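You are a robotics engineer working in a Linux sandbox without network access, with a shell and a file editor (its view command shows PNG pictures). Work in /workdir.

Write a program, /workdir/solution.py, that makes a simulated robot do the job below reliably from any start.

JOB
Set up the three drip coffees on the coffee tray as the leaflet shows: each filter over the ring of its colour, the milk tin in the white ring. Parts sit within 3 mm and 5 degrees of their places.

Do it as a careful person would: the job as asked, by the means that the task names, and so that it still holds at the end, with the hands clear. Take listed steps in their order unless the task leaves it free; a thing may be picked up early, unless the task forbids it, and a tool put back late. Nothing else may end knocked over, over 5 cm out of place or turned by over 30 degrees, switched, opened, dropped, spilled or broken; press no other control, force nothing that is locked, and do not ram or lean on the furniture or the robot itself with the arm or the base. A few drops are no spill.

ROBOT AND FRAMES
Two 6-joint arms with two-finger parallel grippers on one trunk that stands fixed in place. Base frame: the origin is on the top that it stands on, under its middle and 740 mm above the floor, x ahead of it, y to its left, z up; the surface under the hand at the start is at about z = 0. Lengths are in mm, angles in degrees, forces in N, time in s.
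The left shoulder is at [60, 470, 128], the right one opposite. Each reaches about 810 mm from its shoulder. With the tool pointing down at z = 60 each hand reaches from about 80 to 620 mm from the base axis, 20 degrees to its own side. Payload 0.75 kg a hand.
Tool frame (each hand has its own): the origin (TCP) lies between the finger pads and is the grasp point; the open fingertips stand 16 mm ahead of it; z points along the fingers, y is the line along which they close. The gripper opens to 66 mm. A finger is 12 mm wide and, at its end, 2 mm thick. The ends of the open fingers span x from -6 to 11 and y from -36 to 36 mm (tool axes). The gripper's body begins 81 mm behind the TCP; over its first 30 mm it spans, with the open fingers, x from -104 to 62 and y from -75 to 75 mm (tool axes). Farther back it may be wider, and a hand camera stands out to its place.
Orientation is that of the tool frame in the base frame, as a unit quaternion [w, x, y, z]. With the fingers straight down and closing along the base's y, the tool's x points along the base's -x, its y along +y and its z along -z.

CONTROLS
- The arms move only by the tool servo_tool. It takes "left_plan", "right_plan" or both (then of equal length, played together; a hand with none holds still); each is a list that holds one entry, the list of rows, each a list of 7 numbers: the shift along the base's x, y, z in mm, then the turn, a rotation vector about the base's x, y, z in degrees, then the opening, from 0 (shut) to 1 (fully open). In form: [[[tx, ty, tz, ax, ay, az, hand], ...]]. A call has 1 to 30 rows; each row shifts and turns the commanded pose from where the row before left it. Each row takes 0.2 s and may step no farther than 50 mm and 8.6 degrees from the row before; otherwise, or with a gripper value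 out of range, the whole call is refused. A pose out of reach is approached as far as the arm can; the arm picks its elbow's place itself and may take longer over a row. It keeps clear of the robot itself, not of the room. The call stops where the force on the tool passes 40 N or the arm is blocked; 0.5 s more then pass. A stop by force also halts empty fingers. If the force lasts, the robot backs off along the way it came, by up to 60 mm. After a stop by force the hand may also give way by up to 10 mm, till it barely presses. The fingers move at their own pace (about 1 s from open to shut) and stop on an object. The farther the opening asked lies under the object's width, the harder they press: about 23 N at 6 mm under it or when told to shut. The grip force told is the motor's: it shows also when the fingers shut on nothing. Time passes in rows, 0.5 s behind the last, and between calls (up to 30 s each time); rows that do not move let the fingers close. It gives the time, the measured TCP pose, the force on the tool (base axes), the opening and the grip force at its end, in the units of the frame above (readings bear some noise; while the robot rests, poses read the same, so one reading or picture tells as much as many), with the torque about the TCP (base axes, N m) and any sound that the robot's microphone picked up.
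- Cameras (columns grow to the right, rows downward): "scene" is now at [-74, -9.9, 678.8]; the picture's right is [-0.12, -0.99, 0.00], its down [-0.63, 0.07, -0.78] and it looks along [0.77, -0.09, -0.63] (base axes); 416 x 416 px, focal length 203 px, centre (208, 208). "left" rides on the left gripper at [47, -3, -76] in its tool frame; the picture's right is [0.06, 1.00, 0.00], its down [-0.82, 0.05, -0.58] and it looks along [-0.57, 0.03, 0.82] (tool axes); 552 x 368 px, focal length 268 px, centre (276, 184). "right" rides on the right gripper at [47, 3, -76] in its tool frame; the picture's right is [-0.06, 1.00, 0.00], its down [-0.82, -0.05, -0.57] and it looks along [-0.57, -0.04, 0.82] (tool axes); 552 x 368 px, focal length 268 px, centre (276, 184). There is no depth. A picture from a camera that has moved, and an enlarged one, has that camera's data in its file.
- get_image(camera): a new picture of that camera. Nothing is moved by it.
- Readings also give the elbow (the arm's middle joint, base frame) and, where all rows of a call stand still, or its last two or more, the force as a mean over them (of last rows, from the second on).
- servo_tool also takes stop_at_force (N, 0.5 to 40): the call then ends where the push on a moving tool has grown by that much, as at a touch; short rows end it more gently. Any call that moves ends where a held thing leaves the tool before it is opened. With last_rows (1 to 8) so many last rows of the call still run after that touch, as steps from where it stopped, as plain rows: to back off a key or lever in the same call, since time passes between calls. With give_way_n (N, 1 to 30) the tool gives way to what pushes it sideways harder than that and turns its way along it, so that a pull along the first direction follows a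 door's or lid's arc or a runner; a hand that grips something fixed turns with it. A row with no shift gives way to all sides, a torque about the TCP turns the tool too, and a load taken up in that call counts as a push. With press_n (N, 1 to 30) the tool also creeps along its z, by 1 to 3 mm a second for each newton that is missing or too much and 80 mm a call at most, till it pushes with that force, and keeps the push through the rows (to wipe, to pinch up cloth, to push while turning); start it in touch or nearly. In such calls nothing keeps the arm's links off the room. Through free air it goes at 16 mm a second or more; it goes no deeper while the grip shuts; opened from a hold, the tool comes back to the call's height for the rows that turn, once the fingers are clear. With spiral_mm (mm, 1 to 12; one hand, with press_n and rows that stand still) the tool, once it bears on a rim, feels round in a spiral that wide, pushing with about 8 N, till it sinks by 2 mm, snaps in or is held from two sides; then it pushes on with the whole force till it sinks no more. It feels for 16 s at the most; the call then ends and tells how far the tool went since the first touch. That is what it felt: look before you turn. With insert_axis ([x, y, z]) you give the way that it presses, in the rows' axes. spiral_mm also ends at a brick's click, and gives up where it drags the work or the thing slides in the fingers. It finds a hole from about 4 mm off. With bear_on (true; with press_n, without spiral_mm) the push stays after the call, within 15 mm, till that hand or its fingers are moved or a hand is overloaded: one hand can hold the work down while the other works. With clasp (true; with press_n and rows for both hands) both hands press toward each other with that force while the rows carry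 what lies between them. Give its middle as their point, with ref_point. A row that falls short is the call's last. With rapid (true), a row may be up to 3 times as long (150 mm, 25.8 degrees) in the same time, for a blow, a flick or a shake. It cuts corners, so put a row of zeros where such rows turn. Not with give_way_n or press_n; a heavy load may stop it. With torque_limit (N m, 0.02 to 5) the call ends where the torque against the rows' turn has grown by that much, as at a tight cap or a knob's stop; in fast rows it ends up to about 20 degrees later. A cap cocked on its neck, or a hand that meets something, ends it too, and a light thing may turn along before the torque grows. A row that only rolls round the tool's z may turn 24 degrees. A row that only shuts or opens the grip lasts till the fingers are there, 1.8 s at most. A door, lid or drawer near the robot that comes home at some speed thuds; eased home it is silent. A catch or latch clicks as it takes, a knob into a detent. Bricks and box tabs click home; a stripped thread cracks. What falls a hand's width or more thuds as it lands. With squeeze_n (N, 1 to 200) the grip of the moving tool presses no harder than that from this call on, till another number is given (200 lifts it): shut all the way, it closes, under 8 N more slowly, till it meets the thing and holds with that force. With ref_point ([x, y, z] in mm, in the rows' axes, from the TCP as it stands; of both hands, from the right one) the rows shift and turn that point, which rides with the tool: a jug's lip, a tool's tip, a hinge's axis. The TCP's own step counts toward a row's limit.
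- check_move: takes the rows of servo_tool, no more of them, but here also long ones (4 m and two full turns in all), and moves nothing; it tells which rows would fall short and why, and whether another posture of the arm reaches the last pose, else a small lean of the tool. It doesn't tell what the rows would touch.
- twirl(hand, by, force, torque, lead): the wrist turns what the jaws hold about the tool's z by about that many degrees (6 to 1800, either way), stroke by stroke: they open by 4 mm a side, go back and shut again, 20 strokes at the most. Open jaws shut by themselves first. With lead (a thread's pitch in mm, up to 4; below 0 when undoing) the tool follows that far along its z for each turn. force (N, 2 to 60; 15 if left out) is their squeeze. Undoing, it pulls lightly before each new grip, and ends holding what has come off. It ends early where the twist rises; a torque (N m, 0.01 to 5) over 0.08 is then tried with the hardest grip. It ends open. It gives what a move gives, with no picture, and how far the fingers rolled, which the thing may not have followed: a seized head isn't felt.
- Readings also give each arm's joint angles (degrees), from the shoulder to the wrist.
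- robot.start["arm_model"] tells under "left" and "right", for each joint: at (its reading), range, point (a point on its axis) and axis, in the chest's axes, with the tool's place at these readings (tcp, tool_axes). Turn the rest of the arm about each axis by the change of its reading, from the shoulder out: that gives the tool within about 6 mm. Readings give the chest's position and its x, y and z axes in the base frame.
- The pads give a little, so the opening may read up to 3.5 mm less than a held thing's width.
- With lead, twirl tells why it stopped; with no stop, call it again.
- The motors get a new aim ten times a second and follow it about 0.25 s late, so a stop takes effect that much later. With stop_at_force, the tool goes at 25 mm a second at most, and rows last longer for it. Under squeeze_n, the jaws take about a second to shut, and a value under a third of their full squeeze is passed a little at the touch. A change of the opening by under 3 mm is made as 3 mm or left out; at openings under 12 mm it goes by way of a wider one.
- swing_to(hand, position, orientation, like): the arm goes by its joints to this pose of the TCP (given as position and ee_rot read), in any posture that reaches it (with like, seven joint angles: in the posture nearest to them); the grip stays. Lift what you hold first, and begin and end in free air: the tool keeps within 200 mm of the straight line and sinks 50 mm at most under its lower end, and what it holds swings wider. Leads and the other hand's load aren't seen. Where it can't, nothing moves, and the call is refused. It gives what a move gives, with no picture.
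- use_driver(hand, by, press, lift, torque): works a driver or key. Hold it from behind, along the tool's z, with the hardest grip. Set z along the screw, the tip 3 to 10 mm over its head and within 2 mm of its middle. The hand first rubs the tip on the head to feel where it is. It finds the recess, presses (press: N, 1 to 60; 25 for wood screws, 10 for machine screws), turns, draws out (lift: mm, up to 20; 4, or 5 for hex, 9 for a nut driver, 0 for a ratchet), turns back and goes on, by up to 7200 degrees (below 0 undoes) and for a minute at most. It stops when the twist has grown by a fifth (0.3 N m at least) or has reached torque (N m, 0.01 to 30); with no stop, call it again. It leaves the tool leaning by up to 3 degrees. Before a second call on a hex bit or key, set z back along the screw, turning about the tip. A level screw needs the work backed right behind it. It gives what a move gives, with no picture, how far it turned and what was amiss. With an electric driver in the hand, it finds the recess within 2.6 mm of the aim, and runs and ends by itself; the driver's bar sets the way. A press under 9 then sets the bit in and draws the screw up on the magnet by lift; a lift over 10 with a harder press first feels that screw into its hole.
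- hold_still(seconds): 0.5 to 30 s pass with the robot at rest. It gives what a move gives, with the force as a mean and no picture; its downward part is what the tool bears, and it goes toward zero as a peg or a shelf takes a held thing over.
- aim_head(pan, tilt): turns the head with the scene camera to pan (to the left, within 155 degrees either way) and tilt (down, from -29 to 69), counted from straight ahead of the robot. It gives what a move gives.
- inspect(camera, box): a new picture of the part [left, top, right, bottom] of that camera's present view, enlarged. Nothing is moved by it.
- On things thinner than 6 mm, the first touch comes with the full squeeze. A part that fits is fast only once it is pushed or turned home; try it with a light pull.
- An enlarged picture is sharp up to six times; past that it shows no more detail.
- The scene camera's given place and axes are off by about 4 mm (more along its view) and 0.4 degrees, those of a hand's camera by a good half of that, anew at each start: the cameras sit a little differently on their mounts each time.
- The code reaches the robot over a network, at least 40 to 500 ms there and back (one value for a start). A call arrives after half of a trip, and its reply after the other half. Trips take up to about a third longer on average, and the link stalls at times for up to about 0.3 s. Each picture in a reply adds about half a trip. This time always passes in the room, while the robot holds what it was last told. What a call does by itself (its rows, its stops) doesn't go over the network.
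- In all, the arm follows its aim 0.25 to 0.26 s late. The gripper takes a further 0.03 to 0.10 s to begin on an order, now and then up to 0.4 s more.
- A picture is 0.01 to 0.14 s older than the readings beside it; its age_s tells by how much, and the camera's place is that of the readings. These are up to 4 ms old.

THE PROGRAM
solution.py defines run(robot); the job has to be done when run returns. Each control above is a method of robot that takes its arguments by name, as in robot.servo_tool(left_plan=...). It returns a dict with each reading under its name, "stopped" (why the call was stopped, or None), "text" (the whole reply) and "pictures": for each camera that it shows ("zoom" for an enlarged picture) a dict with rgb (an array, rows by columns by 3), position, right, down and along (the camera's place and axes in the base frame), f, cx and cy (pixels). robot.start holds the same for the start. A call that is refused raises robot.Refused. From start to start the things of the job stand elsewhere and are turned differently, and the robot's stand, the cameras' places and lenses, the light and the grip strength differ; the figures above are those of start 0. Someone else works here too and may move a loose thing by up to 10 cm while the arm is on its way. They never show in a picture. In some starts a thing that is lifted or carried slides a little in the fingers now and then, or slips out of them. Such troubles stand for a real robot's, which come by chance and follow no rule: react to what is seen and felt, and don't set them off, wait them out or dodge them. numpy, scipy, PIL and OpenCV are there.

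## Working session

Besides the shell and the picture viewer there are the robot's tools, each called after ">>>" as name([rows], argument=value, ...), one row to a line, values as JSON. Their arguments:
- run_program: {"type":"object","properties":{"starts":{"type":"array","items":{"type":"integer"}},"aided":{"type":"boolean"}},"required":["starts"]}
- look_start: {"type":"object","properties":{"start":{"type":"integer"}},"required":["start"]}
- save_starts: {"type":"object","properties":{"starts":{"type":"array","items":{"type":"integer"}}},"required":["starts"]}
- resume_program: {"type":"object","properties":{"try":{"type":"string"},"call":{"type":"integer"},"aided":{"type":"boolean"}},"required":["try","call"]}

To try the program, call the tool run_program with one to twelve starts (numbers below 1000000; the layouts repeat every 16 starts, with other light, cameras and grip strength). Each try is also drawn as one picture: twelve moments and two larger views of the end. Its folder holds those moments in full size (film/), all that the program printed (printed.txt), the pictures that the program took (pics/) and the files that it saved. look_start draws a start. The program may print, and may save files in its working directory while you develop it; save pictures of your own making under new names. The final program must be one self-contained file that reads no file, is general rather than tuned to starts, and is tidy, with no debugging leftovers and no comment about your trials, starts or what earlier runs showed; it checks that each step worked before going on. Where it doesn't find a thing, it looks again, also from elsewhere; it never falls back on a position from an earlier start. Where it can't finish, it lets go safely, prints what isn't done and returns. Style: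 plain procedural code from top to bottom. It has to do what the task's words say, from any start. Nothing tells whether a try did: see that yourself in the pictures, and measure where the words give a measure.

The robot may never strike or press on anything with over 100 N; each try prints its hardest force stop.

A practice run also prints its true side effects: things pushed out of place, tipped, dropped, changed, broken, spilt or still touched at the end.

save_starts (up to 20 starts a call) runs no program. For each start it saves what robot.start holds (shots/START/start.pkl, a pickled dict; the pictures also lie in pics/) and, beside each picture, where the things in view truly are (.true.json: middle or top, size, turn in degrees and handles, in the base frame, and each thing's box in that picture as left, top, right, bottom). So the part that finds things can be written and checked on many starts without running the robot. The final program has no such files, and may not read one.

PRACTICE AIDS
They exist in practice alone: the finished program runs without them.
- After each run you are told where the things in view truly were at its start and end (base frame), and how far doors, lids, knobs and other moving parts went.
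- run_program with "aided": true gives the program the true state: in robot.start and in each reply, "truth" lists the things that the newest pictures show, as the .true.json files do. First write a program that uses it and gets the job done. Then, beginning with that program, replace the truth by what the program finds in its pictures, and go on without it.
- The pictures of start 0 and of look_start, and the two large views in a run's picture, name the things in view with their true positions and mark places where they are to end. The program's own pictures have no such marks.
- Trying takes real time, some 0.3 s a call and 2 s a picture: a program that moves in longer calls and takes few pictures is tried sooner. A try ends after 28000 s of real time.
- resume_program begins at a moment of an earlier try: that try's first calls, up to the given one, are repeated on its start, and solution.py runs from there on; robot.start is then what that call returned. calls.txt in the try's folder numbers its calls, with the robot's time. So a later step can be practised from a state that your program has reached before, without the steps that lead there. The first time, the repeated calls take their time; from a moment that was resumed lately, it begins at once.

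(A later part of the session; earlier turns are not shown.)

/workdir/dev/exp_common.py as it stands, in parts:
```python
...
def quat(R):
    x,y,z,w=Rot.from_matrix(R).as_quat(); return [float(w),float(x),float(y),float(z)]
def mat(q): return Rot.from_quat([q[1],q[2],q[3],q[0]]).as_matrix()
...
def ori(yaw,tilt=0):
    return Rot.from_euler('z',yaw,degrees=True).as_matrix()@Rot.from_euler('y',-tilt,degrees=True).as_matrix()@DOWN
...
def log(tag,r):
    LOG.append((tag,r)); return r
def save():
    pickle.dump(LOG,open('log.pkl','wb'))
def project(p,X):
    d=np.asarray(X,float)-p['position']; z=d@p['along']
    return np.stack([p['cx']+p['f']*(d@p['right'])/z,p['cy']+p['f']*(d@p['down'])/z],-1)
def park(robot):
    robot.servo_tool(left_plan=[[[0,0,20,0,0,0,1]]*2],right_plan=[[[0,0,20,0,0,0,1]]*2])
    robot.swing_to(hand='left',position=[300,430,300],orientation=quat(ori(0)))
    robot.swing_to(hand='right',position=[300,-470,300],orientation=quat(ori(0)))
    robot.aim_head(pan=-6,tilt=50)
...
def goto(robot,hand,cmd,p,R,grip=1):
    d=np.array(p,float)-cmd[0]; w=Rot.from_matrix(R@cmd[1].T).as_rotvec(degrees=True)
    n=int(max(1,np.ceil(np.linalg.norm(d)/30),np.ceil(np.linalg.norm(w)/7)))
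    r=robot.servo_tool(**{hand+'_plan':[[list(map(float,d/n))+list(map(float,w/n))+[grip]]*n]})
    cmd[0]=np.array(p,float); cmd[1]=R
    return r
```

View /workdir/viz/a.png

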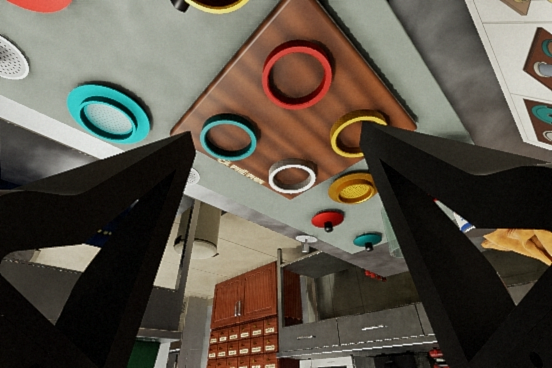

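```bash
cd /workdir; python3 -c "
import pickle,numpy as np,cv2
L=pickle.load(open('runs/005_start0/log.pkl','rb'))
ref=None
print([ (k) for k in L[-1][1]])
for i,(t,r) in enumerate(L):
    if t.startswith(('swing','zero','step')):
        p=L[i+1][1]['pictures']['right'] if L[i+1][0]=='pic' else None
        s=''
        if p is not None:
            g=cv2.cvtColor(p['rgb'],cv2.COLOR_RGB2GRAY).astype(np.float32)
            if ref is None: ref=g; p0=p; ray=p['along']-0.38*p['down']+0.06*p['right']; X=p['position']+(p['position'][2]-28)/-ray[2]*ray; P0=np.array(r['right_position'])
            d=X-p['position']; uv=np.array([d@p['right'],d@p['down']])/(d@p['along'])*p['f']
            T=ref[42:122,252:332]; m=cv2.matchTemplate(g[12:152,222:362],T,cv2.TM_CCOEFF_NORMED); _,_,_,(x,y)=cv2.minMaxLoc(m)
            sp=lambda a,b,c:(a-c)/(2*(a-2*b+c))
            sh=np.array([x+sp(*m[y,x-1:x+2])-30,y+sp(*m[y-1:y+2,x])-30])
            s='cam %s pred %5.1f %5.1f seen %5.1f %5.1f'%(np.round(p['position']-p0['position'],1),uv[0]-0.06*p['f'],uv[1]+0.38*p['f'],*sh)
        print(t,np.round(r['right_position']-np.array([400,-130,200]),1),r['right_ft_force'],s)
"
```

```text
['stopped', 'text', 'taken', 'truth', 'pictures']
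swing [-2.9 -4.1 -9.9] [-2.6, -3.4, -0.4] cam [0. 0. 0.] pred   0.0   0.0 seen  -0.0  -0.0
zero [-2.5 -3.7 -9.7] [-2.8, -2.5, -0.6] 
zero [-2.4 -3.6 -9.6] [-2.9, -2.2, -1.4] 
zero [-2.7 -3.4 -9.5] [-2.5, -2.6, -0.7] 
step0 1 [ -1.8  -2.7 -11. ] [-3.2, -2.4, -0.9] cam [ 1.1  1.  -0.8] pred   0.1  -0.8 seen   0.1  -1.0
step0 1 [ -0.8  -1.6 -10.9] [-3.4, -2.3, -0.9] cam [ 2.1  1.9 -1.3] pred   0.3  -2.2 seen   0.2  -2.6
step0 1 [  0.2  -1.1 -10.4] [-3.1, -3.1, -1.1] cam [ 2.8  2.6 -0.9] pred   0.3  -4.0 seen   0.5  -4.8
step0 1 [ 1.5 -1.2 -9.8] [-3.2, -2.7, -2.0] cam [ 4.7  2.7 -0.1] pred   1.7  -6.1 seen   1.7  -6.8
step0 1 [  3.8  -1.3 -10.5] [-3.5, -3.9, -2.3] cam [ 6.3  2.3 -0.5] pred   3.3  -6.7 seen   3.7  -7.8
step0 1 [  5.2  -1.2 -10. ] [-3.1, -2.7, -2.2] cam [ 7.5  2.2 -0.1] pred   4.3  -8.0 seen   4.7  -8.9
step0 -1 [ 5.4 -1.2 -9.9] [-1.0, -2.1, -0.8] cam [7.7 2.2 0. ] pred   4.5  -8.3 seen   4.6  -9.3
step0 -1 [ 5.5 -1.1 -9.9] [-0.3, 0.1, -0.4] cam [7.7 2.3 0. ] pred   4.4  -8.5 seen   4.6  -9.4
step0 -1 [ 5.5 -1.  -9.9] [1.0, 1.9, 1.3] cam [7.7 2.3 0. ] pred   4.4  -8.6 seen   4.8  -9.6
step0 -1 [ 4.7 -0.7 -9.8] [1.6, 1.8, 0.2] cam [7.  2.8 0. ] pred   3.3  -8.3 seen   3.7  -9.3
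step0 -1 [  4.3  -1.  -10.5] [3.6, 2.4, 1.6] cam [ 6.8  2.2 -0.7] pred   3.7  -6.7 seen   3.8  -7.8
step0 -1 [  2.8  -1.2 -13. ] [2.8, 2.9, 1.2] cam [ 5.2  2.7 -3. ] pred   2.3  -3.0 seen   2.5  -4.0
step0 -1 [  1.4  -0.9 -14. ] [4.1, 2.6, 0.3] cam [ 4.   2.8 -3.6] pred   1.2  -1.0 seen   1.4  -1.9
step0 -1 [ -0.3  -1.1 -14.3] [3.8, 3.1, 0.7] cam [ 2.2  2.7 -3.5] pred  -0.1   0.2 seen   0.0  -0.6
step0 -1 [ -2.1  -1.2 -14.7] [5.2, 3.3, 1.2] cam [ 0.8  2.8 -4.1] pred  -1.2   1.8 seen  -1.2   1.4
step0 -1 [ -3.5  -1.2 -15.3] [4.6, 2.7, 1.0] cam [-0.9  2.8 -4.8] pred  -2.5   3.3 seen  -2.7   2.8
step0 1 [ -3.7  -1.2 -15. ] [1.6, 1.6, -0.5] cam [-1.   2.8 -4.8] pred  -2.6   3.4 seen  -2.8   2.9
step0 1 [ -3.8  -1.2 -14.9] [1.0, 0.5, -1.3] cam [-1.1  2.8 -4.7] pred  -2.7   3.4 seen  -2.8   2.9
step0 1 [ -4.   -1.2 -14.8] [-2.1, -0.8, -2.2] cam [-1.2  2.6 -4.5] pred  -2.6   4.0 seen  -2.8   3.7
step0 1 [ -3.9  -1.2 -14.3] [-2.6, -1.8, -2.5] cam [-1.1  2.8 -3.9] pred  -2.8   3.4 seen  -2.8   3.2
step1 1 [ -3.2  -0.6 -12.6] [-2.8, -1.3, -1.6] cam [-0.5  3.2 -2. ] pred  -2.8   0.0 seen  -2.9  -0.2
step1 1 [-2.4  0.3 -9.4] [-2.2, -2.8, -2.0] cam [0.1 3.8 0.1] pred  -3.1  -3.4 seen  -3.0  -4.0
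step1 1 [ -1.9   0.8 -10.1] [-3.4, -4.3, -1.6] cam [ 0.6  4.4 -0.3] pred  -3.1  -3.8 seen  -3.0  -4.7
step1 1 [ -1.8   1.6 -10.2] [-2.6, -3.0, -0.9] cam [ 0.6  6.  -0.1] pred  -4.3  -5.1 seen  -4.3  -5.8
step1 1 [ -2.3   3.2 -10.1] [-3.0, -2.6, -0.9] cam [ 0.2  6.5 -0.3] pred  -5.1  -4.9 seen  -5.0  -6.0
step1 1 [ -2.6   4.5 -10.6] [-3.1, -3.2, -1.4] cam [ 0.3  7.9 -0.9] pred  -6.1  -5.4 seen  -6.4  -6.4
step1 -1 [ -2.5   4.6 -10.5] [-2.4, -1.8, -1.5] cam [ 0.3  8.1 -0.8] pred  -6.3  -5.8 seen  -6.5  -6.8
step1 -1 [ -2.4   4.7 -10.4] [-0.3, -0.9, -0.8] cam [ 0.4  8.1 -0.7] pred  -6.3  -6.0 seen  -6.6  -7.1
step1 -1 [ -2.3   4.8 -10.3] [-1.3, -2.0, -1.1] cam [ 0.4  8.1 -0.6] pred  -6.3  -6.2 seen  -6.5  -7.2
step1 -1 [ -1.3   4.2 -10. ] [0.5, 2.3, 1.7] cam [ 1.1  7.9 -0.6] pred  -5.4  -7.0 seen  -5.4  -8.1
step1 -1 [ -0.9   3.5 -10.4] [1.8, 2.9, 1.3] cam [ 1.7  7.  -0.6] pred  -4.2  -6.8 seen  -4.4  -7.8
step1 -1 [ -1.5   1.9 -12.8] [3.2, 3.1, -0.3] cam [ 1.2  5.7 -2.8] pred  -3.3  -2.0 seen  -3.3  -3.0
step1 -1 [ -0.8   0.8 -13.6] [3.2, 3.6, 1.4] cam [ 2.   4.6 -3.5] pred  -1.7  -1.3 seen  -1.7  -2.2
step1 -1 [ -1.1  -0.2 -14.1] [3.5, 3.7, 0.5] cam [ 1.7  3.7 -3.5] pred  -1.2  -0.2 seen  -1.3  -0.8
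step1 -1 [ -0.6  -3.1 -14.3] [3.3, 4.2, 1.1] cam [ 1.7  0.9 -4.3] pred   1.2   2.4 seen   1.7   1.8
step1 -1 [ -0.2  -4.3 -14.5] [3.4, 3.9, 0.5] cam [ 2.8 -0.5 -4.3] pred   3.1   2.5 seen   3.1   1.9
step1 1 [ -0.2  -4.5 -14.5] [2.3, 2.5, 1.0] cam [ 2.8 -0.6 -4.3] pred   3.2   2.6 seen   3.1   2.1
step1 1 [ -0.2  -4.6 -14.4] [1.5, 0.5, -1.2] cam [ 2.7 -0.6 -4.2] pred   3.1   2.6 seen   3.1   2.1
step1 1 [ -0.3  -4.5 -14.3] [0.0, 0.7, -1.4] cam [ 2.7 -0.6 -4.1] pred   3.1   2.4 seen   3.1   1.9
step1 1 [ -0.7  -3.5 -14.2] [-2.2, -2.7, -1.3] cam [ 2.1  0.2 -3.8] pred   1.8   2.1 seen   1.8   1.7
step2 1 [ -1.   -3.5 -12.6] [-1.4, -2.1, -1.8] cam [ 2.   0.3 -2.3] pred   1.5   1.7 seen   1.6   1.3
step2 1 [ -1.   -3.7 -11.2] [-1.4, -1.9, -1.6] cam [ 1.9  0.4 -0.7] pred   1.4   0.6 seen   1.4   0.4
step2 1 [-0.8 -3.5 -9.9] [-0.5, -2.8, -1.7] cam [2.  0.3 0.4] pred   1.4  -0.3 seen   1.2  -0.7
step2 1 [-0.7 -3.2 -8.7] [-1.7, -1.3, -2.4] cam [2.  0.8 1.7] pred   0.9  -1.5 seen   1.1  -1.7
step2 1 [-1.2 -3.1 -8.2] [-1.8, -1.4, -2.6] cam [1.7 0.8 2.4] pred   0.7  -0.9 seen   0.5  -1.1
step2 1 [-1.3 -2.9 -6.4] [-2.6, -1.5, -1.1] cam [1.9 1.2 4.3] pred   0.4  -2.5 seen   0.3  -2.2
step2 -1 [-1.1 -2.6 -6.1] [0.3, 0.5, -0.1] cam [2.1 1.4 4.5] pred   0.3  -3.4 seen   0.3  -3.1
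step2 -1 [-0.1 -1.9 -5.7] [0.9, 0.1, 0.3] cam [2.3 1.9 4.5] pred   0.1  -5.8 seen   0.3  -5.9
step2 -1 [ 0.1 -1.7 -5.6] [-0.2, 0.1, 0.3] cam [2.4 2.1 4.5] pred  -0.0  -6.5 seen   0.3  -6.6
step2 -1 [ 0.7 -0.9 -5.2] [1.8, 1.7, 1.4] cam [2.9 2.5 4.2] pred  -0.0  -8.9 seen   0.3  -9.5
step2 -1 [ 0.5 -1.1 -6.8] [1.8, 1.7, 1.5] cam [3.  2.3 2.4] pred   0.4  -7.5 seen   0.4  -8.0
step2 -1 [ 0.3 -1.2 -8.8] [1.5, 2.3, 0.9] cam [2.7 2.2 0.8] pred   0.4  -6.1 seen   0.5  -6.6
step2 -1 [ 0.4 -1.2 -9.8] [2.6, 1.6, 1.3] cam [ 2.9  2.3 -0.5] pred   0.5  -6.1 seen   0.5  -6.7
step2 -1 [  0.5  -1.  -10.1] [1.3, 1.1, 0.8] cam [ 3.   2.4 -0.9] pred   0.5  -6.4 seen   0.5  -7.1
step2 -1 [  0.9  -0.7 -10.8] [0.9, 2.0, 1.7] cam [ 3.   2.5 -1.8] pred   0.4  -6.5 seen   0.5  -7.3
step2 -1 [  0.4  -1.1 -13.6] [1.8, 1.9, 1.2] cam [ 2.3  2.1 -4.5] pred   0.3  -3.1 seen   0.7  -4.1
step2 1 [  0.3  -1.1 -13.8] [0.6, 1.4, 1.2] cam [ 2.3  2.  -4.7] pred   0.4  -2.8 seen   0.7  -3.8
step2 1 [ -1.   -2.  -14.4] [-0.1, 0.8, 0.7] cam [ 1.8  1.5 -4.8] pred   0.6  -0.3 seen   0.7  -1.1
step2 1 [ -1.3  -2.5 -14.6] [-1.6, -1.2, -1.0] cam [ 1.4  0.8 -4.4] pred   0.9   2.0 seen   0.6   1.4
step2 1 [ -1.6  -2.8 -14.5] [-0.9, -2.5, -2.4] cam [ 1.1  1.  -4.2] pred   0.5   2.6 seen   0.6   2.3
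```

```bash
cd /workdir; cat > dev/kin0.py <<'EOF'
import numpy as np
from scipy.spatial.transform import Rotation as Rot
def Rz(a): c,s=np.cos(a),np.sin(a); return np.array([[c,-s,0],[s,c,0],[0,0,1.]])
def Ry(a): c,s=np.cos(a),np.sin(a); return np.array([[c,0,s],[0,1,0],[-s,0,c]])
def fk(q,sh,L=(305.94,300,199.8),off=np.radians(11.31)):
    R=Rz(q[0]); p=np.array(sh,float)+R@Ry(q[1]+off)@[0,0,L[0]]
    R=R@Ry(q[1]+q[2]); p=p+R@[0,0,L[1]]
    R=R@Rz(q[3])@Ry(q[4])@Rz(q[5]); return p+R@[0,0,L[2]],R
def ik(p,R,sh,L=(305.94,300,199.8),off=np.radians(11.31)):
    w=p-L[2]*R[:,2]-sh; a=np.arctan2(w[1],w[0]); r=np.hypot(w[0],w[1]); d=np.hypot(r,w[2])
    bend=np.arccos(np.clip((d*d-L[0]**2-L[1]**2)/(2*L[0]*L[1]),-1,1))
    up=np.arctan2(r,w[2])-np.arctan2(L[1]*np.sin(bend),L[0]+L[1]*np.cos(bend))
    M=(Rz(a)@Ry(up+bend)).T@R
    return np.array([a,up-off,bend+off,np.arctan2(M[1,2],M[0,2]),np.arccos(M[2,2]),np.arctan2(M[2,1],-M[2,0])])
EOF
python3 -c "
import pickle,numpy as np,sys
sys.path.insert(0,'dev')
from kin0 import *; from exp_common import *
np.set_printoptions(precision=2,suppress=True,linewidth=200)
for s in range(0,16,3):
  d=pickle.load(open(f'shots/{s}/start.pkl','rb'))
  for h,sh in (('left',[60,470,128]),('right',[60,-470,128])):
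    q=np.degrees(ik(np.array(d[h+'_position']),mat(d[h+'_ee_rot']),np.array(sh))); print(h,q,d[h+'_joint angles'])
L=pickle.load(open('runs/005_start0/log.pkl','rb'))
c=np.array([400.,-130,200]); R=ori(45,20); sh=np.array([60,-470,128.])
for t,r in L:
    if t.startswith('step'): c[int(t[4])]+=1.5*int(t[6:])
    if t.startswith(('step0','swing','step2')):
        q=np.degrees(ik(np.array(r['right_position']),mat(r['right_ee_rot']),sh)); qc=np.degrees(ik(c,R,sh))
        print(t,q,qc-q,r['right_joint angles'])
"
```

```text
left [37.8   1.69 91.42  0.12 88.54 37.57] [-37.9, 1.8, 0.0, 91.3, -0.2, 88.6, -37.7]
right [40.42  6.2  83.64  0.07 91.3  39.96] [40.4, 6.3, 0.0, 83.6, 0.1, 91.3, 40.0]
left [-52.96  21.67  61.69  -0.01  97.95 -52.51] [53.0, 21.8, 0.0, 61.6, 0.0, 98.0, 52.5]
right [41.06  9.01 80.03  0.07 92.27 40.72] [41.1, 9.1, 0.0, 79.9, 0.0, 92.2, 40.7]
left [-53.3   25.81  49.05   0.05 106.54 -52.94] [53.3, 25.9, 0.0, 49.0, 0.0, 106.5, 52.9]
right [40.5   6.74 83.06 -0.02 91.42 40.16] [40.5, 6.9, 0.0, 82.9, 0.0, 91.5, 40.2]
left [-54.32  29.2   49.65   0.02 102.55 -53.86] [54.3, 29.2, 0.0, 49.7, 0.0, 102.5, 53.8]
right [ 49.55   2.98  75.82   0.09 102.33  49.23] [49.5, 3.0, 0.0, 75.8, 0.2, 102.3, 49.2]
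left [-53.16  22.79  60.     0.05  98.6  -52.81] [53.1, 22.8, 0.0, 60.0, 0.0, 98.5, 52.7]
right [39.47  2.62 88.2  -0.11 90.31 39.24] [39.4, 2.7, 0.0, 88.2, 0.0, 90.3, 39.2]
left [-60.74  20.81  52.05   0.01 108.32 -60.51] [60.8, 21.0, 0.0, 51.8, 0.0, 108.5, 60.5]
right [41.31  9.86 78.83  0.   92.53 41.08] [41.3, 10.0, 0.0, 78.7, 0.0, 92.6, 41.1]
swing [44.9  10.66 85.48 -0.02 65.44 -0.01] [ 0.1  -0.19 -1.29  0.02 -0.09  0.01] [44.9, 10.8, 0.0, 85.3, 0.0, 65.5, 0.0]
step0 1 [44.9  10.93 85.34  0.05 65.15 -0.03] [-0.05 -0.26 -1.44  0.    0.27 -0.13] [44.9, 11.1, 0.0, 85.1, 0.0, 65.4, 0.0]
step0 1 [44.91 11.22 84.93  0.05 65.28 -0.02] [-0.21 -0.34 -1.31  0.06  0.22 -0.3 ] [44.9, 11.4, 0.0, 84.8, 0.0, 65.4, 0.0]
step0 1 [44.89 11.34 84.68 -0.01 65.29  0.09] [-0.33 -0.25 -1.35  0.18  0.29 -0.57] [44.9, 11.5, 0.0, 84.5, 0.0, 65.4, 0.0]
step0 1 [44.71 11.47 84.39  0.17 65.41 -0.15] [-0.29 -0.17 -1.36  0.05  0.26 -0.49] [44.7, 11.6, 0.0, 84.3, 0.1, 65.5, -0.1]
step0 1 [44.46 11.86 83.97  0.3  65.55 -0.43] [-0.18 -0.34 -1.23 -0.03  0.2  -0.36] [44.5, 12.0, 0.0, 83.8, 0.2, 65.6, -0.4]
step0 1 [44.4  12.02 83.66  0.16 65.64 -0.45] [-0.27 -0.29 -1.22  0.16  0.2  -0.5 ] [44.4, 12.1, 0.0, 83.6, 0.2, 65.7, -0.5]
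step0 -1 [44.33 12.02 83.65  0.3  65.61 -0.56] [-0.06 -0.5  -0.91 -0.03  0.14 -0.24] [44.4, 12.1, 0.0, 83.5, 0.2, 65.7, -0.5]
step0 -1 [44.33 12.04 83.61  0.3  65.62 -0.56] [ 0.08 -0.74 -0.58 -0.08  0.05 -0.08] [44.4, 12.1, 0.0, 83.5, 0.2, 65.7, -0.5]
step0 -1 [44.39 12.08 83.55  0.16 65.68 -0.46] [ 0.17 -0.99 -0.22  0.   -0.1  -0.02] [44.4, 12.1, 0.0, 83.5, 0.2, 65.7, -0.5]
step0 -1 [44.49 12.02 83.62  0.15 65.69 -0.47] [ 0.22 -1.13 -0.   -0.04 -0.18  0.14] [44.5, 12.1, 0.0, 83.6, 0.2, 65.7, -0.5]
step0 -1 [44.48 12.   83.76  0.2  65.67 -0.49] [ 0.37 -1.33  0.15 -0.14 -0.25  0.33] [44.5, 12.1, 0.0, 83.7, 0.2, 65.7, -0.5]
step0 -1 [44.63 11.9  84.34  0.08 65.33 -0.3 ] [ 0.37 -1.44 -0.14 -0.08  0.01  0.3 ] [44.7, 12.1, 0.0, 84.1, 0.1, 65.5, -0.3]
step0 -1 [44.81 11.94 84.42 -0.01 65.48 -0.06] [ 0.34 -1.68  0.06 -0.04 -0.22  0.22] [44.8, 12.0, 0.0, 84.3, 0.1, 65.5, -0.2]
step0 -1 [44.96 11.69 84.84 -0.06 65.32  0.1 ] [ 0.34 -1.63 -0.08 -0.05 -0.13  0.23] [44.9, 11.7, 0.0, 84.8, 0.0, 65.3, 0.0]
step0 -1 [45.12 11.43 85.27 -0.12 65.14  0.28] [ 0.32 -1.59 -0.22 -0.05 -0.03  0.21] [45.1, 11.5, 0.0, 85.2, -0.1, 65.1, 0.1]
step0 -1 [45.2  11.22 85.68 -0.   64.88  0.17] [ 0.4  -1.58 -0.36 -0.22  0.16  0.48] [45.3, 11.4, 0.0, 85.5, -0.1, 64.9, 0.3]
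step0 1 [45.22 11.19 85.67 -0.01 64.92  0.19] [ 0.23 -1.34 -0.63 -0.16  0.19  0.3 ] [45.3, 11.3, 0.0, 85.6, -0.1, 64.9, 0.3]
step0 1 [45.25 11.11 85.79 -0.07 64.78  0.24] [ 0.05 -1.06 -1.03 -0.04  0.4   0.08] [45.3, 11.3, 0.0, 85.6, -0.1, 64.9, 0.3]
step0 1 [45.31 11.18 85.64 -0.18 65.02  0.48] [-0.16 -0.92 -1.16  0.13  0.24 -0.32] [45.3, 11.3, 0.0, 85.6, -0.1, 65.1, 0.3]
step0 1 [45.3  11.18 85.54 -0.18 65.12  0.47] [-0.3  -0.72 -1.35  0.18  0.22 -0.47] [45.3, 11.3, 0.0, 85.5, -0.1, 65.2, 0.3]
step2 1 [44.79 11.22 85.16 -0.   65.46 -0.08] [ 0.21 -0.78 -1.22  0.    0.16  0.08] [44.7, 11.3, 0.0, 85.1, 0.1, 65.5, -0.2]
step2 1 [44.77 11.17 84.97  0.   65.71 -0.1 ] [ 0.23 -0.75 -1.28 -0.    0.19  0.1 ] [44.8, 11.3, 0.0, 84.8, 0.1, 65.8, -0.2]
step2 1 [44.77 11.2  84.68  0.   65.97 -0.1 ] [ 0.23 -0.8  -1.25 -0.    0.21  0.1 ] [44.8, 11.3, 0.0, 84.6, 0.1, 66.0, -0.2]
step2 1 [44.79 11.23 84.4  -0.   66.21 -0.08] [ 0.21 -0.85 -1.24  0.    0.25  0.08] [44.8, 11.3, 0.0, 84.3, 0.1, 66.2, -0.2]
step2 1 [44.83 11.23 84.28  0.03 66.43 -0.05] [ 0.17 -0.86 -1.39 -0.03  0.3   0.05] [44.8, 11.3, 0.0, 84.2, 0.0, 66.5, -0.1]
step2 1 [44.86 11.21 83.97  0.02 66.77 -0.02] [ 0.14 -0.86 -1.33 -0.02  0.25  0.02] [44.8, 11.3, 0.0, 83.9, 0.0, 66.8, -0.1]
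step2 -1 [44.89 11.21 83.93 -0.04 66.7   0.02] [ 0.11 -0.84 -1.03  0.04  0.04 -0.02] [44.8, 11.3, 0.0, 83.8, 0.0, 66.8, -0.1]
step2 -1 [44.82 11.17 83.99  0.08 66.26 -0.12] [ 0.18 -0.79 -0.83 -0.08  0.2   0.12] [44.8, 11.3, 0.0, 83.8, 0.0, 66.4, -0.1]
step2 -1 [44.82 11.23 83.9   0.08 66.3  -0.12] [ 0.18 -0.83 -0.47 -0.08 -0.12  0.12] [44.9, 11.3, 0.0, 83.8, 0.0, 66.3, -0.1]
step2 -1 [44.85 11.19 83.95  0.04 65.93 -0.08] [ 0.15 -0.77 -0.27 -0.04 -0.03  0.08] [44.9, 11.3, 0.0, 83.8, 0.0, 66.0, -0.1]
step2 -1 [44.85 11.16 84.29  0.04 65.61 -0.08] [ 0.15 -0.72 -0.35 -0.04  0.01  0.08] [44.9, 11.3, 0.0, 84.2, 0.0, 65.7, -0.1]
step2 -1 [44.86 11.16 84.68  0.04 65.23 -0.07] [ 0.14 -0.7  -0.49 -0.04  0.11  0.07] [44.9, 11.3, 0.0, 84.5, 0.0, 65.3, -0.1]
step2 -1 [44.85 11.19 84.82  0.04 65.05 -0.08] [ 0.15 -0.71 -0.38 -0.04  0.01  0.08] [44.9, 11.3, 0.0, 84.7, 0.0, 65.0, -0.1]
step2 -1 [44.88 11.16 84.95 -0.03 64.82  0.04] [ 0.12 -0.65 -0.26  0.03 -0.04 -0.04] [44.9, 11.3, 0.0, 84.8, 0.0, 64.8, -0.1]
step2 -1 [44.84 11.18 85.09  0.05 64.52 -0.03] [ 0.16 -0.64 -0.14 -0.05 -0.01  0.03] [44.9, 11.3, 0.0, 85.0, 0.0, 64.6, -0.1]
step2 -1 [44.88 11.21 85.56 -0.03 64.17  0.04] [ 0.12 -0.64 -0.36  0.03  0.06 -0.04] [44.9, 11.3, 0.0, 85.5, 0.0, 64.2, -0.1]
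step2 1 [44.89 11.22 85.58 -0.02 64.16 -0.02] [ 0.11 -0.67 -0.63  0.02  0.35  0.02] [44.9, 11.3, 0.0, 85.5, 0.0, 64.2, -0.1]
step2 1 [44.92 11.15 85.72  0.   64.45 -0.  ] [ 0.08 -0.63 -1.02 -0.    0.33  0.  ] [44.9, 11.3, 0.0, 85.5, 0.0, 64.5, -0.1]
step2 1 [44.9  11.2  85.63 -0.02 64.74 -0.01] [ 0.1  -0.71 -1.19  0.02  0.32  0.01] [44.9, 11.3, 0.0, 85.5, 0.0, 64.8, -0.1]
step2 1 [44.92 11.28 85.44 -0.05 65.12  0.06] [ 0.08 -0.82 -1.25  0.05  0.22 -0.06] [44.9, 11.3, 0.0, 85.5, 0.0, 65.0, -0.1]
```

```bash
cd /workdir; cat > dev/mosaic.py <<'EOF'
import numpy as np,cv2,pickle
def mosaic(tiles):
    f=tiles[0]['f']
    x0=min(-t['cx']*f/t['f'] for t in tiles); y0=min(-t['cy']*f/t['f'] for t in tiles)
    x1=max((t['rgb'].shape[1]-t['cx'])*f/t['f'] for t in tiles); y1=max((t['rgb'].shape[0]-t['cy'])*f/t['f'] for t in tiles)
    W,H=int(x1-x0),int(y1-y0); out=np.zeros((H,W,3),np.uint8)
    for t in tiles:
        k=f/t['f']; M=np.array([[k,0,-t['cx']*k-x0],[0,k,-t['cy']*k-y0]])
        w=cv2.warpAffine(t['rgb'],M,(W,H)); m=cv2.warpAffine(np.ones(t['rgb'].shape[:2],np.float32),M,(W,H))>0.99
        out[m]=w[m]
    p=dict(tiles[0]); p.update(rgb=out,cx=-x0,cy=-y0); return p
EOF
python3 -c "
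import sys; sys.path.insert(0,'dev')
from mosaic import *
L=pickle.load(open('runs/005_start0/log.pkl','rb'))
T=[r['pictures']['zoom'] for t,r in L if t=='tile']; print(len(T),[ (t['f'],t['cx'],t['cy']) for t in T][:3], T[0]['position'],T[-1]['position'],T[0]['along'],T[-1]['along'])
p=mosaic(T); cv2.imwrite('viz/a.png',p['rgb'][:,:,::-1]); print(p['rgb'].shape)
print(L[1][1]['text'],L[1][1]['taken'])
"
```

```text
10 [(1206.6, 986.5, 433.8), (1206.6, 582.4, 433.8), (1206.6, 178.3, 433.8)] [-82.7  -8.2 663.1] [-82.7  -8.2 663.1] [ 0.6388 -0.0672 -0.7664] [ 0.6388 -0.0672 -0.7664]
(820, 2032, 3)Traceback (most recent call last):
  File "<string>", line 7, in <module>
    print(L[1][1]['text'],L[1][1]['taken'])
                          ~~~~~~~^^^^^^^^^
KeyError: 'taken'
```

View /workdir/viz/a.png

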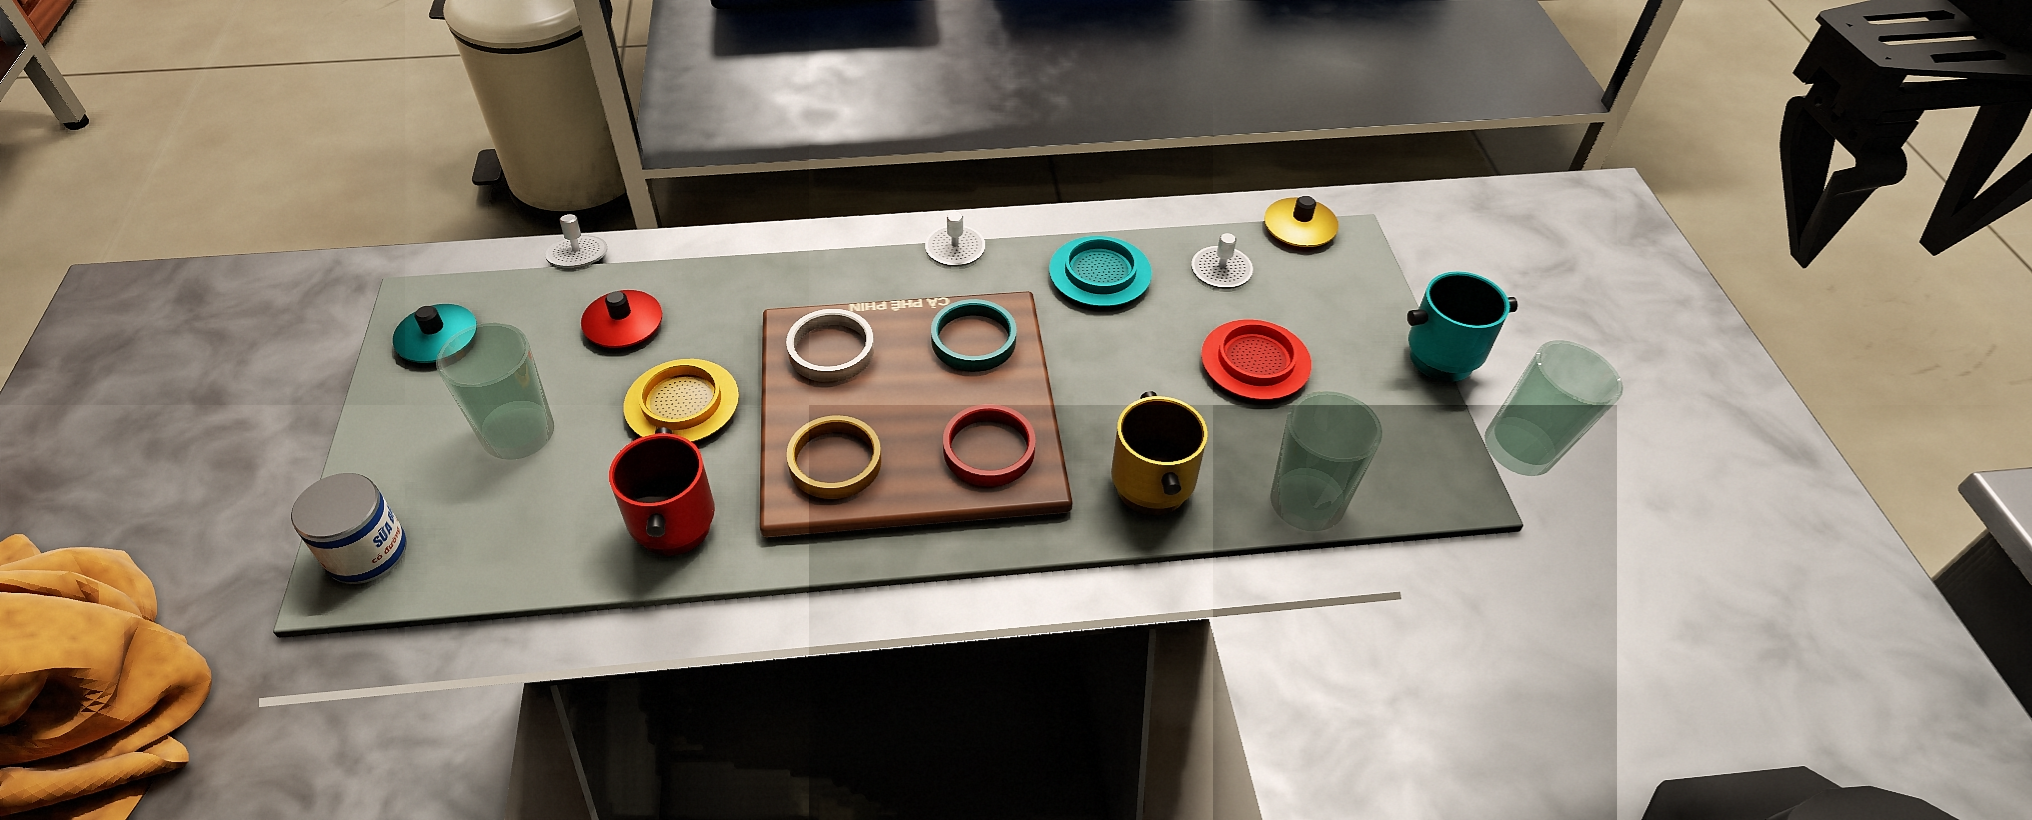

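```bash
cd /workdir; cat dev/exp_common.py > solution.py; cat >> solution.py <<'EOF'
def zoom_at(robot,cam,pic,X,half,tag):
    u,v=project(pic,X); H,W=pic['rgb'].shape[:2]; hw=int(half*W/H)
    u=int(np.clip(u,hw,W-hw)); v=int(np.clip(v,half,H-half))
    return log(tag,robot.inspect(camera=cam,box=[u-hw,v-half,u+hw,v+half]))
def exact(robot,h,cmd,p,R,grip,off):
    r=goto(robot,h,cmd,np.array(p)+off,R,grip)
    off+=np.array(p)-r[h+'_position']
    return goto(robot,h,cmd,np.array(p)+off,R,grip)
def run(robot):
    park(robot)
    sc=log('scene',robot.get_image(camera='scene'))['pictures']['scene']
    robot.swing_to(hand='left',position=[385,75,190],orientation=quat(ori(-65,45)))
    log('leftpic',robot.get_image(camera='left'))
    h='right'
    cmd=[np.array([375.,-281,200]),ori(30,0)]
    robot.swing_to(hand=h,position=list(cmd[0]),orientation=quat(cmd[1]))
    for name,x,y,z,yaw,tilt,op in (('glass',375,-281,78,30,0,1),('chamber',397,-179,62,0,0,1),('plate',502,-277,33,23,0,1),('disc',607,-277,45,20,10,.6),('lid',649,-352,42,11,15,.6)):
        R=ori(yaw,tilt); off=np.zeros(3)
        log('hover '+name,exact(robot,h,cmd,[x,y,150],R,op,off)); log('pic',robot.get_image(camera=h))
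        log('hover2 '+name,exact(robot,h,cmd,[x,y,z+40],R,op,off)); log('pic',robot.get_image(camera=h))
        log('at '+name,exact(robot,h,cmd,[x,y,z],R,op,off)); log('pic',robot.get_image(camera=h))
        zoom_at(robot,'scene',sc,[x,y,z+20],35,'zat')
        down=cmd[0].copy()
        r=log('shut',robot.servo_tool(right_plan=[[[0,0,0,0,0,0,0]]],squeeze_n=12)); print(name,r['right_opening'],r['right_gripper_force'],r['stopped'])
        r=log('up',goto(robot,h,cmd,[x,y,170],R,0)); log('pic',robot.get_image(camera=h))
        r=log('show',goto(robot,h,cmd,[435,-75,235],ori(45,tilt+5),0)); print(r['right_opening'],r['stopped'])
        log('pic',robot.get_image(camera=h))
        lp=log('lpic',robot.get_image(camera='left'))['pictures']['left']
        zoom_at(robot,'left',lp,np.array(r['right_position'])-[0,0,25],75,'side')
        zoom_at(robot,'scene',sc,np.array(r['right_position'])+[0,0,40],50,'zshow')
        goto(robot,h,cmd,[down[0],down[1],170],R,0)
        goto(robot,h,cmd,down-[0,0,4],R,0)
        robot.servo_tool(right_plan=[[[0,0,0,0,0,0,op]]])
        goto(robot,h,cmd,[x,y,170],R,op)
    save()
EOF
```

```text
(no output)
```

>>> run_program(starts=[0], aided=true)

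```text
start 0: the program ran to its end; ended at 120 s after 118 calls; force stops 0; side effects: none; picture: runs/006_start0/film.png
truly, at the start (base frame, mm): coffee tray middle [482.0, -20.0, 21.0], turned 90.0 degrees; small drip glass middle [408.0, -449.0, 44.0], turned -159.0 degrees; red drip plate middle [502.0, -277.0, 17.0], turned 90.0 degrees; red filter chamber middle [397.0, 139.0, 39.0], turned 180.0 degrees; coffee press disc middle [653.0, -69.0, 24.0], turned -146.0 degrees; red filter lid middle [590.0, 188.0, 23.0], turned 76.0 degrees; small drip glass middle [375.0, -281.0, 48.0], turned 84.0 degrees; gold drip plate middle [502.0, 139.0, 17.0], turned 90.0 degrees; gold filter chamber middle [397.0, -179.0, 39.0], turned 180.0 degrees; coffee press disc middle [607.0, -277.0, 24.0], turned 90.0 degrees; gold filter lid middle [649.0, -352.0, 23.0], turned 163.0 degrees; small drip glass middle [489.0, 252.0, 48.0], turned -20.0 degrees; teal drip plate middle [607.0, -179.0, 17.0], turned 90.0 degrees; teal filter chamber middle [494.0, -417.0, 39.0], turned 95.0 degrees; coffee press disc middle [682.0, 233.0, 20.0], turned -5.0 degrees; teal filter lid middle [588.0, 324.0, 23.0], turned 67.0 degrees
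truly, at the end (base frame, mm): coffee tray middle [482.0, -20.0, 21.0], turned 90.0 degrees; small drip glass middle [408.0, -449.0, 44.0], turned -159.0 degrees; red drip plate middle [501.0, -275.0, 17.0], turned 84.0 degrees; red filter chamber middle [397.0, 139.0, 39.0], turned 180.0 degrees; coffee press disc middle [653.0, -69.0, 24.0], turned -146.0 degrees; small drip glass middle [370.0, -284.0, 48.0], turned 88.0 degrees; gold drip plate middle [502.0, 139.0, 17.0], turned 90.0 degrees; gold filter chamber middle [398.0, -174.0, 39.0], turned -180.0 degrees; coffee press disc middle [607.0, -274.0, 24.0], turned 94.0 degrees; gold filter lid middle [647.0, -352.0, 23.0], turned 163.0 degrees; small drip glass middle [489.0, 252.0, 48.0], turned -20.0 degrees; teal drip plate middle [607.0, -179.0, 17.0], turned 90.0 degrees; teal filter chamber middle [494.0, -417.0, 39.0], turned 95.0 degrees; teal filter lid middle [588.0, 324.0, 23.0], turned 67.0 degrees; small milk tin middle [397.0, 335.0, 34.0], turned 90.0 degrees; coffee leaflet middle [202.0, 13.0, 133.0], turned 90.0 degrees
glass 55.1 11.0 None
54.5 None
chamber 56.2 11.3 None
56.2 None
plate 55.4 10.4 None
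55.3 None
disc 12.1 11.1 None
12.1 None
lid 14.9 10.7 None
14.9 None
```

```bash
cd /workdir; python3 -c "
import pickle,numpy as np,cv2
L=pickle.load(open('runs/006_start0/log.pkl','rb'))
S=[list(r['pictures'].values())[0]['rgb'][::-1,::-1,::-1] for t,r in L if t=='side']
S.append([r for t,r in L if t=='lpic'][0]['pictures']['left']['rgb'][::-1,::-1,::-1])
cv2.imwrite('viz/a.png',np.vstack([np.hstack(S[:3]),np.hstack(S[3:])]))
P=[r['pictures']['right']['rgb'][::-1,::-1,::-1] for t,r in L if t=='pic']
cv2.imwrite('viz/b.png',cv2.resize(np.vstack([np.hstack([P[5*i+j] for j in (1,2,4)]) for i in range(5)]),None,fx=.75,fy=.75,interpolation=cv2.INTER_AREA))
"
```

```text
(no output)
```

View /workdir/viz/a.png

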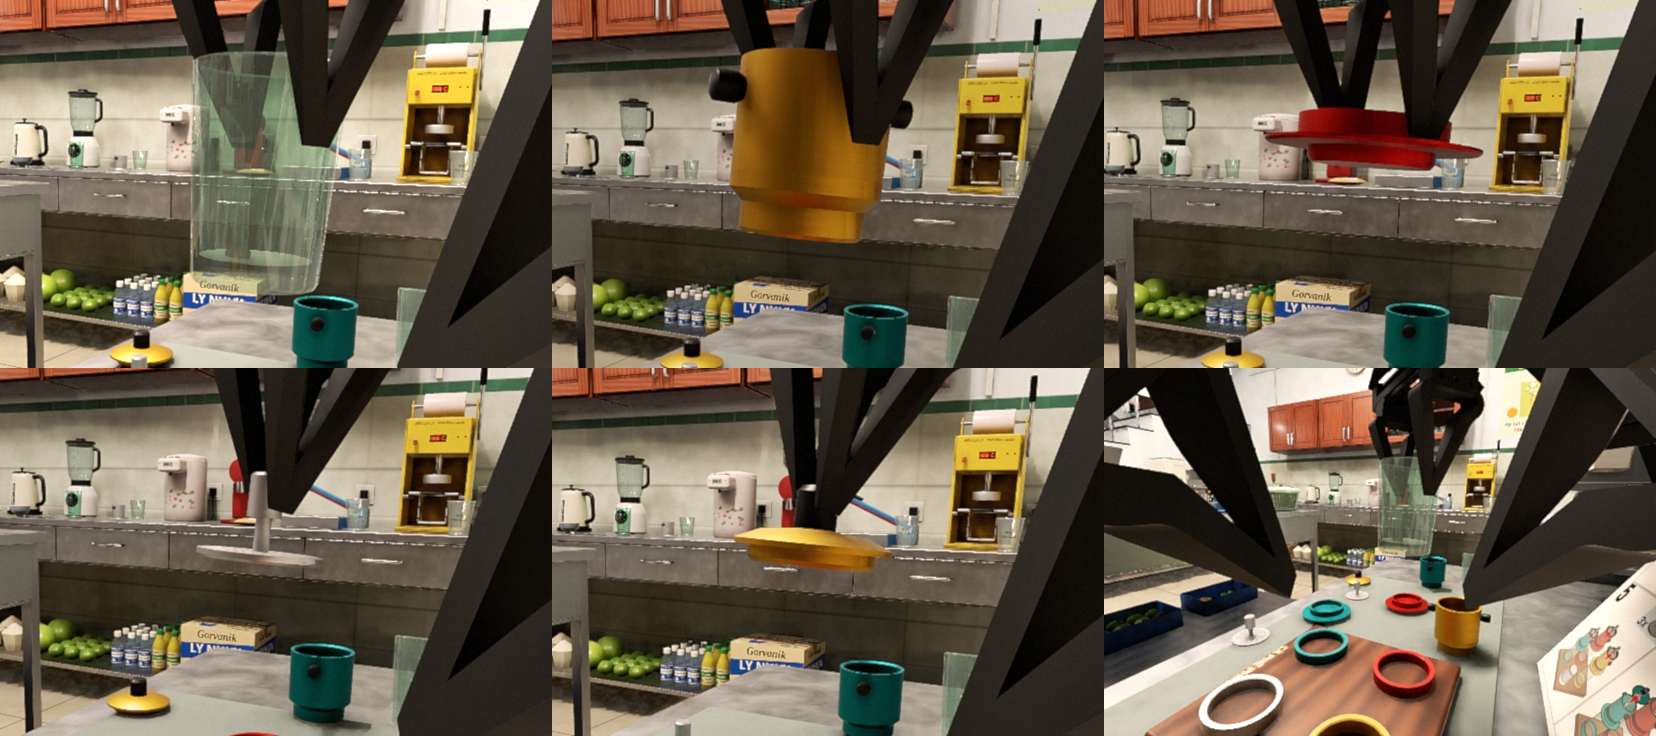

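View /workdir/viz/b.png

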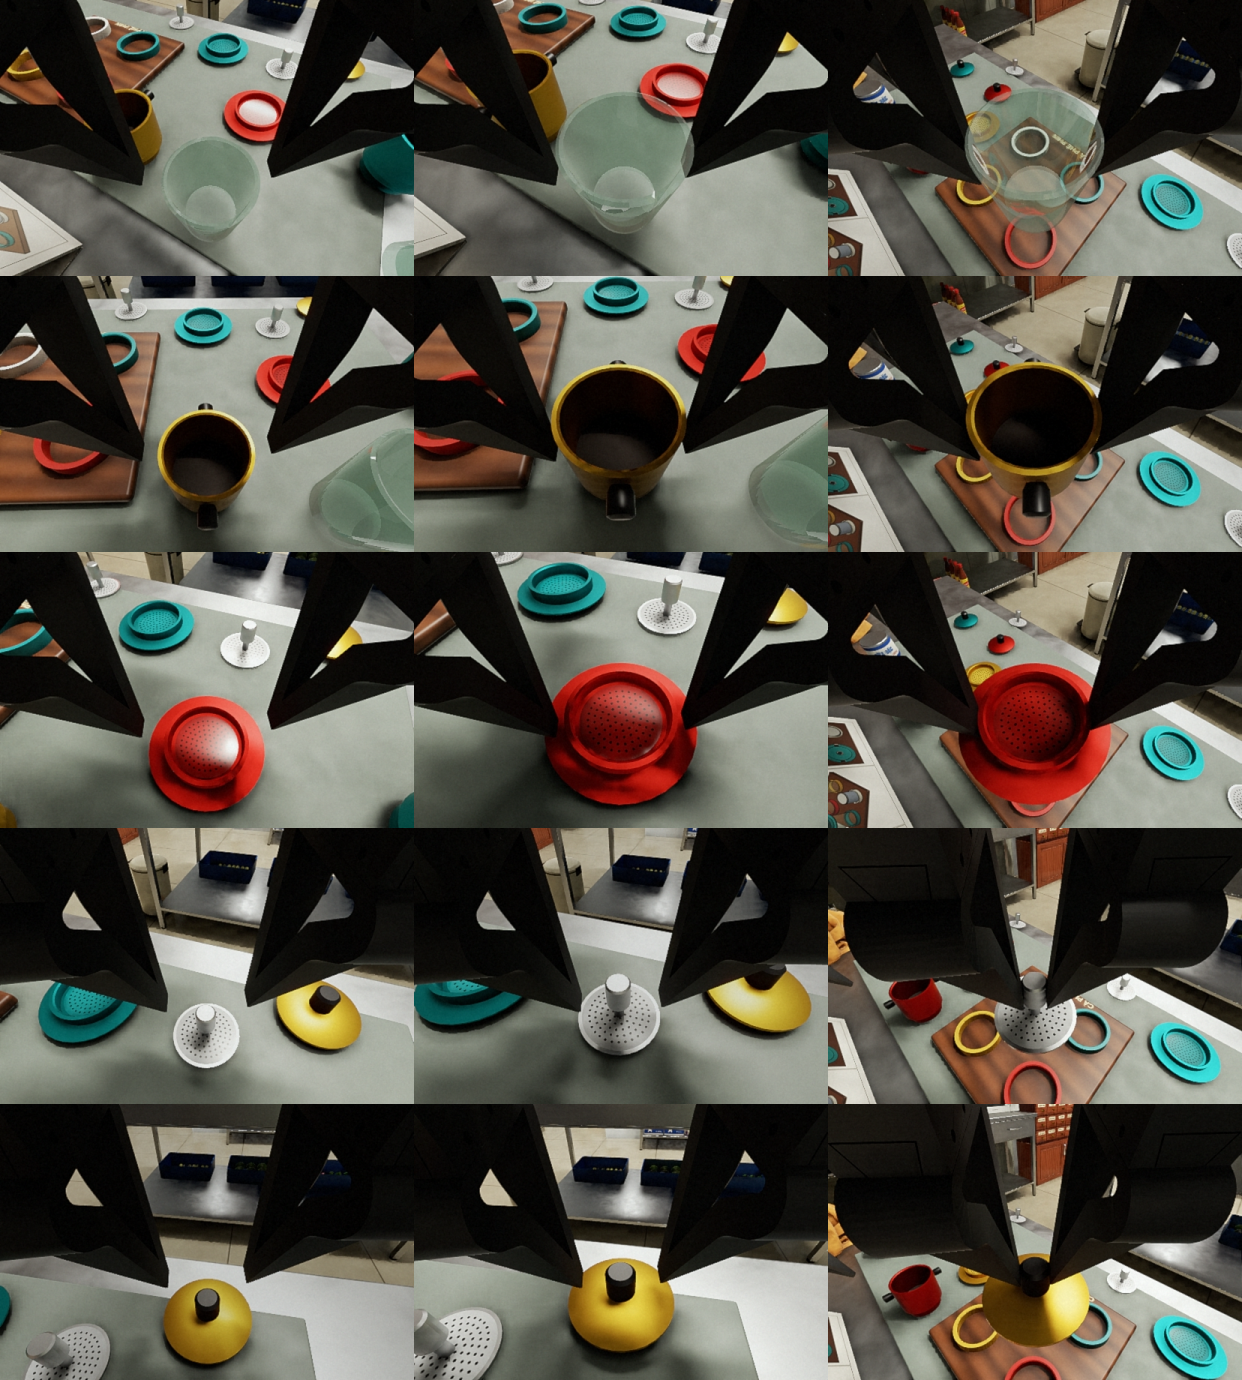

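```bash
cd /workdir
python3 -c "
import pickle,numpy as np,cv2
L=pickle.load(open('runs/006_start0/log.pkl','rb'))
out=[]
for i,(t,r) in enumerate(L):
    if t=='side':
        p=r['pictures']['zoom']
        X=np.array(L[i-3][1]['right_position'])-[0,0,22]
        a=X-p['position']; D=np.linalg.norm(a); a/=D; rt=np.cross(a,[0,0,1]); rt/=np.linalg.norm(rt); dn=np.cross(a,rt)
        f=D*5; K2=np.array([[f,0,275],[0,f,275],[0,0,1]]); K=np.array([[p['f'],0,p['cx']],[0,p['f'],p['cy']],[0,0,1]])
        H=K2@np.array([rt,dn,a])@np.array([p['right'],p['down'],p['along']]).T@np.linalg.inv(K)
        out.append(cv2.warpPerspective(p['rgb'][:,:,::-1],H,(550,550),flags=cv2.INTER_CUBIC)); print(D,a)
Z=[r['pictures']['zoom']['rgb'][:,:,::-1] for t,r in L if t=='zshow']
out.append(cv2.resize(Z[3],(550,550)))
cv2.imwrite('viz/a.png',np.vstack([np.hstack(out[:3]),np.hstack(out[3:])]))
"
```

```text
248.3688184937876 [ 0.35310391 -0.93530259 -0.02294974]
249.90098039023374 [ 0.35414027 -0.9351704  -0.00640254]
247.0176107082246 [ 0.33884224 -0.94082361 -0.00607244]
247.7680366794716 [ 0.34790605 -0.93635968 -0.04681798]
248.01598738791014 [ 0.34836464 -0.93703637 -0.02459519]
```

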